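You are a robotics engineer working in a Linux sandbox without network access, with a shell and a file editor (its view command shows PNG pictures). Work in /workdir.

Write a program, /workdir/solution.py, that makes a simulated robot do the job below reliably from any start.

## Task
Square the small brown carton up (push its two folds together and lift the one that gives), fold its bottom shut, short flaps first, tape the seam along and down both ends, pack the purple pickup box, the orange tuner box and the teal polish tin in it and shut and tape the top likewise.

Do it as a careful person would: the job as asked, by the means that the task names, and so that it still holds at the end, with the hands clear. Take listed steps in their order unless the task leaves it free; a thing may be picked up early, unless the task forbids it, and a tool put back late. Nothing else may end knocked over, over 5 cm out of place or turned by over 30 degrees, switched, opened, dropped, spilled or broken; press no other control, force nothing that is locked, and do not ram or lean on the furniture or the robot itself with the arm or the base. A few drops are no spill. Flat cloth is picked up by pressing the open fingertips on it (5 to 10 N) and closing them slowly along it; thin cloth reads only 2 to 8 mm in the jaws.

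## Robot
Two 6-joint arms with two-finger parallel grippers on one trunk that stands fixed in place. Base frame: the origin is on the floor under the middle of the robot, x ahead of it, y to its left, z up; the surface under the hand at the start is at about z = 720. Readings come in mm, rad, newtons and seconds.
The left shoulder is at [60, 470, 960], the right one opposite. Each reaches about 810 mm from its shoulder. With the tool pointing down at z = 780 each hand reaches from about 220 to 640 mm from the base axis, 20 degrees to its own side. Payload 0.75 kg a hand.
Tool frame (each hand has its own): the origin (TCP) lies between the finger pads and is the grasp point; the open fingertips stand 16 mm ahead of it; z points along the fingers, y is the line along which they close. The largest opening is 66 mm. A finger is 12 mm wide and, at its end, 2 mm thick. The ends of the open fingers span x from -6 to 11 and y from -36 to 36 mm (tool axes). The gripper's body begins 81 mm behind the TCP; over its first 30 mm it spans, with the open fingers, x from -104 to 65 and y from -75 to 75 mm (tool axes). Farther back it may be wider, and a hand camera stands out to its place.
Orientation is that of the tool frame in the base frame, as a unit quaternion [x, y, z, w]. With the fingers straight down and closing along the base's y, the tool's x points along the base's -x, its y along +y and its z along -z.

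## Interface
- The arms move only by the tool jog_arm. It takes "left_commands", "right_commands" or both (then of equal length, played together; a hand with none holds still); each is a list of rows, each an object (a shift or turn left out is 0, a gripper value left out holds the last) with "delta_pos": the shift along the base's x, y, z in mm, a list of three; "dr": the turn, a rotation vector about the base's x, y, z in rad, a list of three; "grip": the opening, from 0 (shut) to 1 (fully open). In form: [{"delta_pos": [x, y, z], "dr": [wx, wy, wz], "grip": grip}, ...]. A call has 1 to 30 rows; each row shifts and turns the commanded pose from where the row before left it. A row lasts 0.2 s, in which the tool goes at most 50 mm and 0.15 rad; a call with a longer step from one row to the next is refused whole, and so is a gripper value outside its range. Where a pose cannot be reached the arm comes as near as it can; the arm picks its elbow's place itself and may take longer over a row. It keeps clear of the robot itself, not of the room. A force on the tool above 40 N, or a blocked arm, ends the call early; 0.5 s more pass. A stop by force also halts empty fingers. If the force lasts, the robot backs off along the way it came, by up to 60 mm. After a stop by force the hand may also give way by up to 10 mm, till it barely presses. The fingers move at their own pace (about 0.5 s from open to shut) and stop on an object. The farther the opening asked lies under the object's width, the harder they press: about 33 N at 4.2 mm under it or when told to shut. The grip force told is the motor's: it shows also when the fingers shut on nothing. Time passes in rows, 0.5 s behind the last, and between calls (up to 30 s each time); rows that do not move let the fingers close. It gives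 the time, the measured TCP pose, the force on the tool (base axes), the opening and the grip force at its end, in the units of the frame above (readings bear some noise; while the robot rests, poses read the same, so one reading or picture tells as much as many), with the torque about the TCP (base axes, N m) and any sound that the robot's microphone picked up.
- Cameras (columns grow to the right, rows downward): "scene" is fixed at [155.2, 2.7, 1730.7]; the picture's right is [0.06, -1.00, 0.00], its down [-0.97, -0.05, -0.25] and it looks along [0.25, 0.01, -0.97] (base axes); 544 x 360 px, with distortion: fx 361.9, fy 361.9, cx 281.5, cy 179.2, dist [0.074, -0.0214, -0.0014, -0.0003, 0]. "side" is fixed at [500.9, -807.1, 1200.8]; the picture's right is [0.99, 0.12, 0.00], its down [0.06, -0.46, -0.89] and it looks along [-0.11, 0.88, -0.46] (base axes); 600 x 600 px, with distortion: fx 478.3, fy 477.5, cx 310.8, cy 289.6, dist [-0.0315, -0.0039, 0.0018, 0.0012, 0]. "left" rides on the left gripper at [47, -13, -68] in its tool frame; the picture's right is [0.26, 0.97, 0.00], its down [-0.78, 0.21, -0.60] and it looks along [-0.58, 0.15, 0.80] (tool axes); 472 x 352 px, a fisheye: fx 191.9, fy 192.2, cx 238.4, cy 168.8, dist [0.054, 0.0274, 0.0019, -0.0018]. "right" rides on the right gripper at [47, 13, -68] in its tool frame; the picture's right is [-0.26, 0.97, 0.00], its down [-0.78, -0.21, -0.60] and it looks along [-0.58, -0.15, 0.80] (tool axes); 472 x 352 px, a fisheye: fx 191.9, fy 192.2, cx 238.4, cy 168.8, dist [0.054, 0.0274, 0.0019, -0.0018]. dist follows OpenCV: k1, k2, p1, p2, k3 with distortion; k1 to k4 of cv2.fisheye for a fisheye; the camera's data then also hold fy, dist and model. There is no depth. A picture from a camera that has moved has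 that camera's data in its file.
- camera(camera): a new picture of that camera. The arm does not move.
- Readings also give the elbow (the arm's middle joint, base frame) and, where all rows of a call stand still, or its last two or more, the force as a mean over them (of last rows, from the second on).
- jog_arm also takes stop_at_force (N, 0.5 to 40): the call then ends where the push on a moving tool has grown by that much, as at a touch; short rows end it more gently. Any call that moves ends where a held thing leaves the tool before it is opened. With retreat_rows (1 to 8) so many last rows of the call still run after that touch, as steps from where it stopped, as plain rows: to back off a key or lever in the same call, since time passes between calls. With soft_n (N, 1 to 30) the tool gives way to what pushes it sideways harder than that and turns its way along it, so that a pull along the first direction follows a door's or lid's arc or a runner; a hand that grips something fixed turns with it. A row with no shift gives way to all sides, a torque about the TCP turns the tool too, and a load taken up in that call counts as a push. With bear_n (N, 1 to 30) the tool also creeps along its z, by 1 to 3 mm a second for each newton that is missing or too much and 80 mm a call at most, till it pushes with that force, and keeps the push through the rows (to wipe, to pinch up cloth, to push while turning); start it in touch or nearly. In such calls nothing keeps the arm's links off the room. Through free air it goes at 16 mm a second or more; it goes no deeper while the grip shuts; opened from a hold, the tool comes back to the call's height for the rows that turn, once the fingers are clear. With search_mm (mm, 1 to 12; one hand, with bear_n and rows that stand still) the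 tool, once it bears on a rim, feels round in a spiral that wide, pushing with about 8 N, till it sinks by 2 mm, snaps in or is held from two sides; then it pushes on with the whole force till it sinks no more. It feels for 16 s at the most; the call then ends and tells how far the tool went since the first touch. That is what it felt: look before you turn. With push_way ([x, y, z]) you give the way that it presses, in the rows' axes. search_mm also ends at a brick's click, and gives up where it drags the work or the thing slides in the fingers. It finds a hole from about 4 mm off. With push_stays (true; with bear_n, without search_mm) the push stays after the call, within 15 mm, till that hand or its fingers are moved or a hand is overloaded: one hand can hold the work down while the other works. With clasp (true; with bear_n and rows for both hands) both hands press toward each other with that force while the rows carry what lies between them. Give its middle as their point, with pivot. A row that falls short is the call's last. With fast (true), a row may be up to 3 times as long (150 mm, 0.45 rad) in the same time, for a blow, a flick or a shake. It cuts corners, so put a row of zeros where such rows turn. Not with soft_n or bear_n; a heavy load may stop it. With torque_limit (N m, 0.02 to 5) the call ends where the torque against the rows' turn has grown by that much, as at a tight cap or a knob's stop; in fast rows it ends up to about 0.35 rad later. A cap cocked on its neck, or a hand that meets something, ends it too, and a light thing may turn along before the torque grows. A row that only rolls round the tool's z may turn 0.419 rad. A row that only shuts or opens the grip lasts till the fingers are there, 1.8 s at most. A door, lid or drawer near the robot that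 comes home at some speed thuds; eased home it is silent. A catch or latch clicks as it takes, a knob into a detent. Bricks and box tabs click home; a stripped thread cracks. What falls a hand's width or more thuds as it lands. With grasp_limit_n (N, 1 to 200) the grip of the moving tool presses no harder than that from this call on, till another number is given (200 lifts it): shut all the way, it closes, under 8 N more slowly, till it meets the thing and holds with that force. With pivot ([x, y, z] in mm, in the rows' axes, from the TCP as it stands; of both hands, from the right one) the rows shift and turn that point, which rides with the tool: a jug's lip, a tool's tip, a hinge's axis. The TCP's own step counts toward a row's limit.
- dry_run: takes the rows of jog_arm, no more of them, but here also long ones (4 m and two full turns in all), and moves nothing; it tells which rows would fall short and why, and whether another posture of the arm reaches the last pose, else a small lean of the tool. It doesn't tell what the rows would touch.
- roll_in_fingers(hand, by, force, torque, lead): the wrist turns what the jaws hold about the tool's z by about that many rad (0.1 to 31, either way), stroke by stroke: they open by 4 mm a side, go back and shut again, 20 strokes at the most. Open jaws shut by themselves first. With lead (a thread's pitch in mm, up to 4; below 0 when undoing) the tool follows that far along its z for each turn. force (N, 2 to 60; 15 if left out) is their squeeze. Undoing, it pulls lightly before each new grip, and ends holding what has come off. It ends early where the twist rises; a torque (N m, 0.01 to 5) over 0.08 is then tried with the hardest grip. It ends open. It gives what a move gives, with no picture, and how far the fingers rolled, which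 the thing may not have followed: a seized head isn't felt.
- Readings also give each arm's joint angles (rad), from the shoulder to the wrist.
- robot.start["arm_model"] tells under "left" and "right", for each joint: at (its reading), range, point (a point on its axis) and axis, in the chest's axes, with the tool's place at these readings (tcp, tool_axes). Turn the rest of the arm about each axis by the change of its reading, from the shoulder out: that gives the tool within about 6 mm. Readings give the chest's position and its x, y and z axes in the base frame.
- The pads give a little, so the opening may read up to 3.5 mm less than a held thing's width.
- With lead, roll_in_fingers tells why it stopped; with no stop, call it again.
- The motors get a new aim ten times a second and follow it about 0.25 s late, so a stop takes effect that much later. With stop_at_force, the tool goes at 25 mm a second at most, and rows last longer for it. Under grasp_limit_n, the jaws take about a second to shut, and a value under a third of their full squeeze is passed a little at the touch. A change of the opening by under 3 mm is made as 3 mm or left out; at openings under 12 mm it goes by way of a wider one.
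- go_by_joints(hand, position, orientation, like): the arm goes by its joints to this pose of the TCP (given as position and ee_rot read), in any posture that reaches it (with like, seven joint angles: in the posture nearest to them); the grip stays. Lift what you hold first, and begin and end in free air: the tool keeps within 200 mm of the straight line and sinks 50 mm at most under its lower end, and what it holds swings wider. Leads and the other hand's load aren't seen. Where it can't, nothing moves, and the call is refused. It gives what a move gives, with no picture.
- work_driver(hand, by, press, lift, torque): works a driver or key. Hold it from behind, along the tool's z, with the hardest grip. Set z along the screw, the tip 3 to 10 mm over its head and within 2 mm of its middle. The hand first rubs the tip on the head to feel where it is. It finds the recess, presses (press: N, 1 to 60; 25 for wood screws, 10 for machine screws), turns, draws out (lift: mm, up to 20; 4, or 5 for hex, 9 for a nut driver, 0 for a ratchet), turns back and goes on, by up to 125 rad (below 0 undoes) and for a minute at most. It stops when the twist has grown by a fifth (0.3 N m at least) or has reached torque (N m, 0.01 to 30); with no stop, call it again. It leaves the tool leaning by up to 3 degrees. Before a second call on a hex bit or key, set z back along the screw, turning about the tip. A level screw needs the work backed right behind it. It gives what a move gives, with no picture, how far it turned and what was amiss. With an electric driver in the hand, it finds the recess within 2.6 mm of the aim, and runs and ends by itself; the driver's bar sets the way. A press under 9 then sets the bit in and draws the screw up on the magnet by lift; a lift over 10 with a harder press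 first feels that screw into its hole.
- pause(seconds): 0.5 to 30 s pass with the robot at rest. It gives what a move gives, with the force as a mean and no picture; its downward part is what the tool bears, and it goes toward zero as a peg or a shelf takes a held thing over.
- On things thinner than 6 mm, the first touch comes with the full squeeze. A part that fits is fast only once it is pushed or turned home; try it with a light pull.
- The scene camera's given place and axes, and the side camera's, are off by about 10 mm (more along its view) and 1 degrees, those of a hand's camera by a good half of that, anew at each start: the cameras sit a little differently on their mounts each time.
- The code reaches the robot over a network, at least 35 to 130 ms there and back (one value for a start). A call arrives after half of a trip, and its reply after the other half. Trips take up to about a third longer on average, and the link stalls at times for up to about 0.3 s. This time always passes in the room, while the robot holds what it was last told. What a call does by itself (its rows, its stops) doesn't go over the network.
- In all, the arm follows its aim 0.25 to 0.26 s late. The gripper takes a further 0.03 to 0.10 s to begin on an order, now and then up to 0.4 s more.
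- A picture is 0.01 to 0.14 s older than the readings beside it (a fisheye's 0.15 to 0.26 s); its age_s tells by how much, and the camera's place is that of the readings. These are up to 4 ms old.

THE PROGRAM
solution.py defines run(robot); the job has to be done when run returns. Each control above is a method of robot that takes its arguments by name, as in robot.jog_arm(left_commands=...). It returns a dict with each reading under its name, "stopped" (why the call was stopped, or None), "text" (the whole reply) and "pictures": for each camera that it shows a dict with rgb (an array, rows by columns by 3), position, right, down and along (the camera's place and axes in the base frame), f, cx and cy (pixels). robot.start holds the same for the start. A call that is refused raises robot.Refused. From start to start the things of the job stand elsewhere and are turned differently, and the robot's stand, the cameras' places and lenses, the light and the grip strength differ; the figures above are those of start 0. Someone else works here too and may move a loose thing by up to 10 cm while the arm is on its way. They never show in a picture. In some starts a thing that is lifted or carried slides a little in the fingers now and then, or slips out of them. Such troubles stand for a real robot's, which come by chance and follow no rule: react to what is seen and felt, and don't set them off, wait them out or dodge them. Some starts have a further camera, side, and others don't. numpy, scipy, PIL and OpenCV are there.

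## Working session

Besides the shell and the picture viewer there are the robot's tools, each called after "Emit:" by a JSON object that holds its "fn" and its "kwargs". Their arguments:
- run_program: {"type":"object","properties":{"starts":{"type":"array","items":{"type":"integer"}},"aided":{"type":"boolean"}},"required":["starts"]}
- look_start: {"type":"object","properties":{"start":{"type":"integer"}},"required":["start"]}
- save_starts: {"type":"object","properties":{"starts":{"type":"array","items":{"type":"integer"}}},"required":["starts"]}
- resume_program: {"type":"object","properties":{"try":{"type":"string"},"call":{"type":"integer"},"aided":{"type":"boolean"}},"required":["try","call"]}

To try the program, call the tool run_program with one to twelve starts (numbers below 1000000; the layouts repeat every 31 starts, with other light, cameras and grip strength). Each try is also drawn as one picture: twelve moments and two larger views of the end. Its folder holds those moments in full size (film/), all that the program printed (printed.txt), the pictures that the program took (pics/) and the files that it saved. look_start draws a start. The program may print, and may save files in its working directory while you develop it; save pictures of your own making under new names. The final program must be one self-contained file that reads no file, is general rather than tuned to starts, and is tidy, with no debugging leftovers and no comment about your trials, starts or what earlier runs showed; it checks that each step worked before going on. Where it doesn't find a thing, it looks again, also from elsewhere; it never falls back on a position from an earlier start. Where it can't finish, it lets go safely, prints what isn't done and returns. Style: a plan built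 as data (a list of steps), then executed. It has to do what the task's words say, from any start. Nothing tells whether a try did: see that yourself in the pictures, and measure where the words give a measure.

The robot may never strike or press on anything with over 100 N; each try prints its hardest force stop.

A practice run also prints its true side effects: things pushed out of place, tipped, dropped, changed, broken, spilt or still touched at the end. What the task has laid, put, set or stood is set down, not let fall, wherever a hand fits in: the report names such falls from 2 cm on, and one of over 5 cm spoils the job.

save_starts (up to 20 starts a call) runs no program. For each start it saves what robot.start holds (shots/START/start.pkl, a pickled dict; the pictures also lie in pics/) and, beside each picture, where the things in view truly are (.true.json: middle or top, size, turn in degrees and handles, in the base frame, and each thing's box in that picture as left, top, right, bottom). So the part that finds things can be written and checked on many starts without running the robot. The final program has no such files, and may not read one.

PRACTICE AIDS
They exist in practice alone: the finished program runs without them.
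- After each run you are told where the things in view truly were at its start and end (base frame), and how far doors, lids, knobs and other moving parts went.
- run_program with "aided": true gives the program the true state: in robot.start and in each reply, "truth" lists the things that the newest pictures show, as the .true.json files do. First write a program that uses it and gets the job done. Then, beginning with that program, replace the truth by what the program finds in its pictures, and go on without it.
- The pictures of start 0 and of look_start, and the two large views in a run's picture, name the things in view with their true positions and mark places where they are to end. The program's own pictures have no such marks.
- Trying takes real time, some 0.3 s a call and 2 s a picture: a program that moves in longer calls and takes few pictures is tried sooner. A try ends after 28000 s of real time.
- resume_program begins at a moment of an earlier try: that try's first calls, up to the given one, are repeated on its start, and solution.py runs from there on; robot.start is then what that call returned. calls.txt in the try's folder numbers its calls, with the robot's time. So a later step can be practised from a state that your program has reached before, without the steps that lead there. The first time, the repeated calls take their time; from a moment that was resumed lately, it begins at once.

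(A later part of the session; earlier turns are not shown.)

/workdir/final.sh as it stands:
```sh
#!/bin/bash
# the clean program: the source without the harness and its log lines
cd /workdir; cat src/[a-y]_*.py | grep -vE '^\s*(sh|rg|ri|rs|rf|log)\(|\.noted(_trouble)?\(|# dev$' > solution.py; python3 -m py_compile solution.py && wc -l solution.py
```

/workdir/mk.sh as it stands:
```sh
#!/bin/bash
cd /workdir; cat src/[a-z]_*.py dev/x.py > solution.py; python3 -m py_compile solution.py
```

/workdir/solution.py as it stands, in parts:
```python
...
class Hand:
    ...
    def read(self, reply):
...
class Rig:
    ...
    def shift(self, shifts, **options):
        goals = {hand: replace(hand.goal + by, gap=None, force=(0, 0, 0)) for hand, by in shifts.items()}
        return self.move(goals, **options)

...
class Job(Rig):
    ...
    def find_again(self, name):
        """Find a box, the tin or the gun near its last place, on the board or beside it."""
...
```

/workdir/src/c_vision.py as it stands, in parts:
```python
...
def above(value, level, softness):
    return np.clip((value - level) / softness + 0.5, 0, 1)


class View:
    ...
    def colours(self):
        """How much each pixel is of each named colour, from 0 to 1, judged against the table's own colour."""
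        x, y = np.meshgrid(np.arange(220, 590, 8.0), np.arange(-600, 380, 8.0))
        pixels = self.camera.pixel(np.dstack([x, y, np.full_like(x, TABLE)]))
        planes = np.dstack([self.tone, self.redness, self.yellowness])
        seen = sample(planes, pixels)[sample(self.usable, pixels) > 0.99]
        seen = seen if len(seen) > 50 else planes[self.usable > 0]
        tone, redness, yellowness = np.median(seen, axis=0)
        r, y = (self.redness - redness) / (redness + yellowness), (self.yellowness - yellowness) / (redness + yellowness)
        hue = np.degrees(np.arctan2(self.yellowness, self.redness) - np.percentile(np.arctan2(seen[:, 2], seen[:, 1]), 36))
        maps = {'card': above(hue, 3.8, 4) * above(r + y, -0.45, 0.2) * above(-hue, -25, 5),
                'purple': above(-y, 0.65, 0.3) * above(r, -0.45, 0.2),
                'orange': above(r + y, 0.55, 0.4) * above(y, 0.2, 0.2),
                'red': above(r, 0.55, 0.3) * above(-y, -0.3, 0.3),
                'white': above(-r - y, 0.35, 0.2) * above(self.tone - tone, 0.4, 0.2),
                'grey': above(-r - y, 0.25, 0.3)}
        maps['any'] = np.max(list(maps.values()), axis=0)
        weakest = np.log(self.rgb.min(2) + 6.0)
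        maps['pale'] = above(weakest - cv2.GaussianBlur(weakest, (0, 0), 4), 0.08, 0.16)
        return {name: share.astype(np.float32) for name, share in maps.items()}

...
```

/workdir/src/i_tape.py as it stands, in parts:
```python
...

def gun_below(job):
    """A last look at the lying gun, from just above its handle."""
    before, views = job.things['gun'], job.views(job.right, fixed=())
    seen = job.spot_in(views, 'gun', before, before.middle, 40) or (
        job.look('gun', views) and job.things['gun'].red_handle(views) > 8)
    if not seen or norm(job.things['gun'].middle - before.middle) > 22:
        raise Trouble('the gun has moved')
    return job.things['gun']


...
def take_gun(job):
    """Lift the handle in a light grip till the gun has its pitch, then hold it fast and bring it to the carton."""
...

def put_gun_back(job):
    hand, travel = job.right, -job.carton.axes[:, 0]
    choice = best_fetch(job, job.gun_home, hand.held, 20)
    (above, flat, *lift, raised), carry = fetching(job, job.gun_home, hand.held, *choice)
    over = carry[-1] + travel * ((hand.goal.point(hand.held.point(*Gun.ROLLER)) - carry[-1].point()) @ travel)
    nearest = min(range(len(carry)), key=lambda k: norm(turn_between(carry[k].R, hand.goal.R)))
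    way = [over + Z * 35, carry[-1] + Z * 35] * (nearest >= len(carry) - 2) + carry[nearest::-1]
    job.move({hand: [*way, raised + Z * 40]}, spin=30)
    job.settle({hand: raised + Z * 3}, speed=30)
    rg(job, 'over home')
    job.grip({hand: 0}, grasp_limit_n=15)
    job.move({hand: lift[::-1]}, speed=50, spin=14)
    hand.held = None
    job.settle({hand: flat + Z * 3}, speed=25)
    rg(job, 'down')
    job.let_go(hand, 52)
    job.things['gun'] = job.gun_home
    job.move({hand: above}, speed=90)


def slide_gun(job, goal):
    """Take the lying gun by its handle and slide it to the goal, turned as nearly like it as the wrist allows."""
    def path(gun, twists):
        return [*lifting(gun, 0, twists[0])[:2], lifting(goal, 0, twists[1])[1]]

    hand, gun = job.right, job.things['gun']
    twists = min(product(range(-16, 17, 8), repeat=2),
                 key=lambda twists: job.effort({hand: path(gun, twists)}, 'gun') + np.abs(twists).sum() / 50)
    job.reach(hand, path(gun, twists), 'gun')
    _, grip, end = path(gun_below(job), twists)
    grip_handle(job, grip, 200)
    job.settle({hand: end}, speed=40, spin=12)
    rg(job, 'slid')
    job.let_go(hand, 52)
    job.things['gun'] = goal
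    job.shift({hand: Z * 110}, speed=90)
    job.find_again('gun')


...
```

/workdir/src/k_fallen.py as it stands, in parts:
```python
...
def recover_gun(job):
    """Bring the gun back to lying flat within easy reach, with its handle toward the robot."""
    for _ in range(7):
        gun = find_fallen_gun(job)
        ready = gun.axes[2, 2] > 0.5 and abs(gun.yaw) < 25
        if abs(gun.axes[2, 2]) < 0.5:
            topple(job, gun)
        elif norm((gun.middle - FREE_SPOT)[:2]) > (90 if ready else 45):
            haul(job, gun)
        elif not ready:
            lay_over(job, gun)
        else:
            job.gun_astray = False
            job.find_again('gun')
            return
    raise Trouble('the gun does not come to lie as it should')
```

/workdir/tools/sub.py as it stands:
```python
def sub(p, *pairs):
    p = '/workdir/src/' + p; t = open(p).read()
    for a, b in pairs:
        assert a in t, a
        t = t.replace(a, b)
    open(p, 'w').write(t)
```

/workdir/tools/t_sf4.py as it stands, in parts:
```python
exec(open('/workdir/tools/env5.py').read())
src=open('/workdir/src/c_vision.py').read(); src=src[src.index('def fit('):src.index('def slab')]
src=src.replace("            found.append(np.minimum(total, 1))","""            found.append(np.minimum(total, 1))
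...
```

```bash
cd /workdir && cp -r src bak_src_104 && python3 - <<'EOF'
exec(open('/workdir/tools/sub.py').read())
sub('c_vision.py',("'red': above(r, 0.55, 0.3) * above(-y, -0.3, 0.3)","'red': above(r - y, 0.52, 0.3) * above(r, 0.15, 0.15)"))
sub('i_tape.py',
 ('''def gun_below(job):''','''def find_gun(job):
    """Find the gun lying flat near its last place. Till it is found so, it counts as fallen."""
    job.gun_astray = True
    job.find_again('gun')
    job.gun_astray = False


def gun_below(job):'''),
 ('''    job.shift({hand: Z * 110}, speed=90)
    job.find_again('gun')''','''    job.shift({hand: Z * 110}, speed=90)
    find_gun(job)'''),
 ('''    job.find_again('gun')
    take_gun(job)''','''    find_gun(job)
    take_gun(job)'''),
 ('''    put_gun_back(job)
    job.find_again('gun')''','''    put_gun_back(job)
    find_gun(job)'''))
sub('k_fallen.py',('''            job.gun_astray = False
            job.find_again('gun')
            return''','''            find_gun(job)
            return'''))
EOF
grep -n "find_again('gun')\|find_gun\|slide_gun" src/*.py; ./final.sh; python3 tools/undef.py | grep -v "unused local\|SPY"; awk 'length>125' solution.py | wc -l
```

```text
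src/g_square.py:114:            slide_gun(job, job.gun_home.moved([0, -by, 0]))
src/i_tape.py:89:def find_gun(job):
src/i_tape.py:92:    job.find_again('gun')
src/i_tape.py:154:def slide_gun(job, goal):
src/i_tape.py:170:    find_gun(job)
src/i_tape.py:180:        slide_gun(job, home)
src/i_tape.py:350:    find_gun(job)
src/i_tape.py:356:    find_gun(job)
src/k_fallen.py:109:            find_gun(job)
2839 solution.py
never used: ['run']
members never used: []
0
```

```bash
cd /workdir && cat src/j_pack.py | sed -n 1,262p
```

```text
# ---------------------------------------------------------------------------------------------------------------------
# Turning the carton over and packing it
# ---------------------------------------------------------------------------------------------------------------------
TURNING, PACKING = (385, -125, -70), (418, -195, -52)
AXLE, FLOOR, CARRYING, STOWING_TILT = 60, TABLE + 2 * CARD, TABLE + 245, 24
ENDS = {'purple box': 54, 'orange box': -54}


def clasping(carton, stance, height, angle, back, push):
    """The left tip, on which the carton turns, and the right fingers, which turn it by its other end wall."""
    along, middle = carton.axes[:, 0], at_height(carton.middle, TABLE + height)
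    half = along * (LONG / 2 + CARD + back)
    driver = turn(along, angle) @ aim(carton.yaw + 180, 90 - 12 * cosd(angle), 180)
    return (Pose.touching(middle - half + Z * 8, aim(carton.yaw + stance[0], stance[1]), TIP_HIGH, 0, along * push),
            Pose.touching(middle + half, driver, TIP, 40, -along * push))


def turning(carton, stance):
    start = 2 * LONG_HINGE + FLAP - AXLE
    return [clasping(carton, stance, *stage) for stage in (
        (start + 60, 0, 45, 0), (start, 0, 25, 0), (start, 0, 4, 0), (start, 0, 0, 13),
        *((180, angle, 0, 13) for angle in range(0, 181, 15)),
        (AXLE + 35, 180, 0, 13), (AXLE, 180, 0, 13), (AXLE, 180, 0, 1), (AXLE + 4, 180, 30, 0), (AXLE + 150, 180, 45, 0))]


def turning_site(job):
    """The least cost of turning the carton over, and the place for it."""
    def cost(place):
        carton = standing_carton(*place, BOTTOM)
        return (job.effort(job.both(turning(carton, (-15, 54))), 'carton')
                + lack(room_for(carton, job.obstacles('carton')), 36)
                + job.effort({hand: [cornering(carton, hand, 52, 45)] for hand in job.hands}, 'carton')
                + norm(np.subtract(place, TURNING) / (400, 400, 100)))

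    return minimise(cost, (385, 345), (-125, -80, -35), (-70, -54))


def turn_over(job):
    def stance_for(carton):
        return min(((round(job.effort(job.both(turning(carton, stance)), 'carton'), 1), stance)
                    for stance in product((-15, -25, 0, 15), (54, 48, 60))), key=lambda found: found[0])

    if job.carton.upper_end == TOP:
        return
    bring(job, *with_gun_aside(job, turning_site)[1])
    stance = stance_for(job.carton)[1]
    for hand, path in job.both(turning(job.carton, stance)).items():
        job.reach(hand, path, 'carton')
    carton = job.check('carton', *job.hands)
    _, ready, near, clasped, lifted, *rolls, low, down, eased, back, clear = turning(carton, stance)
    job.settle(job.both([ready]))
    job.move(job.both([near, clasped]), speed=25)
    sh(job, 'clasped %s' % (stance,), *job.hands)
    job.move(job.both([lifted]), speed=50)
    sh(job, 'lifted', *job.hands)
    job.move(job.both(rolls), spin=28)
    sh(job, 'rolled', *job.hands)
    job.move(job.both([low]), speed=50)
    sh(job, 'low', *job.hands)
    job.move(job.both([down]), speed=20)
    sh(job, 'down', *job.hands)
    job.move(job.both([eased]), speed=30)
    sh(job, 'eased', *job.hands)
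    job.move(job.both([back, clear]), speed=70)
    job.things['carton'] = standing_carton(*carton.middle[:2], carton.yaw, TOP)
    job.see('carton')


def astride(thing, side, tilt, ahead=0, depth=8):
    """Open fingers across a box or a tin, with the tool tilted along it or so far to the side of that."""
    yaw = thing.yaw + side
    return Pose(thing.middle + heading(yaw) * ahead + Z * (thing.size[2] / 2 - depth), aim(yaw, tilt), JAWS)


def leaning(grip, lean):
    return grip.turned(np.cross(grip.R[:, 1], Z), lean, grip.p - Z * 8)


def holding(held, thing):
    """The hand's pose that brings the thing in it to this place."""
    R = thing.axes @ held.axes.T
    return Pose(thing.middle - R @ held.middle, R)


def sides_of(thing):
    return range(0, 360, 20 if isinstance(thing, Tin) else 180)


def packing_grip(thing, side):
    """The hand has to keep to the carton's far wall, so it takes a box off its middle."""
    return astride(thing, side, STOWING_TILT, -2 if isinstance(thing, Tin) else 21, min(9, thing.size[2] - 35))


def stowed(carton, along, height, lean=0):
    """The hand's pose in the carton, so far along it, so high above the table and leaning so far toward that end."""
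    far = heading(carton.yaw + 90)
    return Pose(at_height(carton.middle + carton.axes[:, 0] * along + far * 28, TABLE + height),
                turn(far, -lean) @ aim(carton.yaw + 90, STOWING_TILT))


def stowing(job, name, grip):
    """From the grip to as deep in the carton as the hand fits: a box a little toward its end, the tin between the boxes."""
    between = np.clip(sum(job.packed.values()) / 2 - 1, -15, 15)
    end = stowed(job.carton, ENDS[name] / 4 if name in ENDS else between, 51)
    return [replace(pose, p=at_height(pose.p, CARRYING), gap=None) for pose in (grip, end)] + [end + Z * 60, end]


def beside_carton(job, hand, grip):
    """The cost of coming to a grip near the carton, or near the end of the arm's reach."""
    near = np.array([hand.joints_near(grip.back(distance), hand.joints) for distance in (0, 32, 65)])
    return 3 * lack(hand.clearance(near, [job.carton.hull()]).min(), 30) + 2 * lack(585 - hand.span(grip), 50)


def carrying_effort(job, hand, name, grip, path):
    """The cost of taking the thing by the grip and going along the path."""
    span = max(map(hand.span, in_step({hand: [grip, *path]}, 200, 50)[hand]))
    return (strain(hand, [grip.back(65), grip, *path], job.obstacles(name, 'carton'))[0]
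            + beside_carton(job, hand, grip) + 2 * lack(595 - span, 25))


def best_packing(job, name, thing):
    """The least cost at which the right hand packs the thing from where it is, and the side from which it grips."""
    def cost(side):
        grip = packing_grip(thing, side)
        return carrying_effort(job, job.right, name, grip, stowing(job, name, grip))

    outward = azimuth(thing.middle - job.right.shoulder) - thing.yaw
    side = min(sides_of(thing), key=lambda side: abs(wrap(side - outward)))
    return cost(side), side


def pick(job, hand, name, gripping, force, lean=0):
    """Take a box or the tin, after a last look with the hand's own camera. Leaning pads bring it into line with them."""
    thing = job.check_closely(name, hand)
    level = gripping(thing)
    grip = leaning(level, lean)
    job.settle({hand: grip.back(32)}, within=1.5, speed=70)
    job.move({hand: grip}, speed=40)
    ri(job, 'astride', hand, name)
    if hand.miss[2] > 7:
        raise Trouble(f'a finger has landed on the {name}')
    job.grasp(hand, name, thing.size[1] - 6, thing.size[1] + 4 + abs(lean) / 3, force)
    held, hand.source = thing.within(hand.at), hand.at
    hand.held = replace(held, middle=held.middle * (1, 0, 1), axes=thing.within(level).axes)
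    ri(job, 'held', hand, name)


def set_down(job, hand, name, end):
    job.settle({hand: end + Z * 12}, speed=60)
    ri(job, 'low', hand, name)
    job.touch(hand, -Z, 12)
    job.shift({hand: -Z * 3}, speed=15)
    ri(job, 'down', hand, name)
    job.things[name] = hand.held.carried(hand.at).laid()
    job.let_go(hand, JAWS)
    ri(job, 'open', hand, name)


def pass_on(job, name):
    """The left hand sets the thing on a free spot of the table, turned as the right hand needs it."""
    def placed(x, y, yaw):
        return thing.placed(vec(x, y, 0), yaw).laid()

    def path(grip, held, goal):
        return [replace(grip + Z * 62, gap=None), holding(held, goal) + Z * 75, holding(held, goal)]

    def spot_cost(values):
        goal = placed(*values)
        return (best_packing(job, name, goal)[0] + carrying_effort(job, hand, name, astride(goal, 180, 0), [])
                + lack(room_for(goal, [PLATE, job.carton.hull(), *job.obstacles(name, 'carton')]), 25))

    def cost(choice):
        yaw, side, tilt, lean = choice
        level = astride(thing, side, tilt)
        grip = leaning(level, lean)
        way = path(grip, thing.within(level), placed(x, y, yaw))
        return (carrying_effort(job, hand, name, grip, way) + beside_carton(job, hand, way[-1])
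                + abs(tilt) / 200 + abs(lean) / 30 + abs(wrap(yaw - thing.yaw)) / 3000)

    hand, thing = job.left, job.things[name]
    _, (x, y, yaw) = minimise(spot_cost, range(250, 440, 45), range(-60, 100, 35), (50, 75))
    yaws, leans = (range(0, 360, 60), [0]) if isinstance(thing, Tin) else ((yaw, yaw + 180), (0, 6, -6, 12, -12))
    yaw, side, tilt, lean = min(product(yaws, sides_of(thing), (0, 12, -12, 24, -24), leans), key=cost)
    log('  spot', np.round([x, y, yaw]), side, tilt, lean, '%.2f' % cost((yaw, side, tilt, lean)))
    level = astride(thing, side, tilt)
    grip = leaning(level, lean)
    job.reach(hand, [grip.back(65), grip, *path(grip, thing.within(level), placed(x, y, yaw))], name, 'carton')
    pick(job, hand, name, lambda thing: astride(thing, side, tilt), 14, lean)
    *over, end = path(hand.goal, hand.held, placed(x, y, yaw))
    job.move({hand: over}, speed=120)
    set_down(job, hand, name, end)
    job.shift({hand: Z * 60}, speed=90)
    job.find_again(name)


def lies_inside(job, name):
    """Whether the thing shows in the carton, or else is nowhere to be seen beside it. If so, note where it is packed."""
    def inside():
        return job.carton.hull().distance(job.things[name].middle) < -15

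    if inside():
        job.park()
        views, expected = job.views(fixed=['scene']), job.things[name]
        if not job.look(name, views) and job.spot_in(views, name, expected.laid(), job.carton.middle, 300):
            if not job.spot_in(job.views(job.left), name, job.things[name], job.things[name].middle, 170):
                job.things[name] = expected
    if inside():
        job.packed[name] = (job.things.pop(name).middle - job.carton.middle) @ job.carton.axes[:, 0]
    return name in job.packed


def shove_to_end(job, name):
    """Take the box anew by its upper edge and slide it to its end, leaning so as to stay clear of the short flap."""
    hand, thing = job.right, job.things[name]
    grip = replace(hand.goal, p=at_height(hand.at.p, FLOOR + thing.size[2] + 2))
    held = thing.within(grip)
    job.settle({hand: grip}, within=1.5, speed=30)
    job.grasp(hand, name, thing.size[1] - 6, thing.size[1] + 4)
    ri(job, 'again', hand, name)
    end = stowed(job.carton, ENDS[name], 65, 17 * np.sign(ENDS[name]))
    try:
        job.move({hand: [grip + Z * 10, end]}, speed=30, spin=10)
    except Trouble as trouble:
        print(f'sliding the {name} to its end: {trouble}')
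    ri(job, 'at end', hand, name)
    job.things[name] = held.carried(hand.at).laid(FLOOR)
    job.let_go(hand, JAWS)
    ri(job, 'open', hand, name)
    job.shift({hand: -hand.at.R[:, 2] * 20 + Z * 12}, speed=50)


def pack(job, name):
    hand = job.right
    if lies_inside(job, name):
        return
    bring(job, *PACKING)
    if best_packing(job, name, job.find_again(name))[0] > 0.9:
        pass_on(job, name)
    thing = job.things[name]
    side = best_packing(job, name, thing)[1]
    grip = packing_grip(thing, side)
    job.reach(hand, [grip.back(65), grip, *stowing(job, name, grip)], 'carton', *goods())
    pick(job, hand, name, lambda thing: packing_grip(thing, side), 200)
    high, over, inside, end = stowing(job, name, hand.goal)
    job.move({hand: [high, over]}, speed=120)
    job.settle({hand: over + -Z * 20})
    ri(job, 'over', hand, name)
    job.settle({hand: inside}, speed=60)
    ri(job, 'inside', hand, name)
    job.touch(hand, -Z, 60, 0, 6)
    ri(job, 'down', hand, name)
    job.things[name] = hand.held.carried(hand.at).laid(FLOOR)
    job.let_go(hand, min(JAWS, thing.size[1] + 12))
    ri(job, 'open', hand, name)
    if name in ENDS and hand.at.p[2] < end.p[2] + 22:
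        shove_to_end(job, name)
    job.move({hand: [inside, over]}, speed=70)
    job.see('carton')
    if not lies_inside(job, name):
        raise Trouble(f'the {name} is not in the carton')
```

```bash
cd /workdir && echo "RETRY=1" > dev/x.py && ./mk.sh && ls runs | sed 's/.*start//' | sort -n | uniq | awk '$1>=3000' | tr '\n' ' '; df -h /workdir | tail -1; du -sh runs
```

```text
3000 3001 3002 3003 3004 3005 3006 3007 3008 3009 3010 3011 3012 3013 3014 3016 3017 3018 3019 3021 3022 3023 3024 3026 3028 3030 3035 3036 3041 3047 3048 3049 3050 3057 3059 3061 3069 3070 3071 3072 3073 3074 3075 3076 3077 3078 3079 3080 3081 3082 3083 3086 3088 3092 3095 3098 /dev/vda        252G   42G   40G  52% /
41G	runs
```

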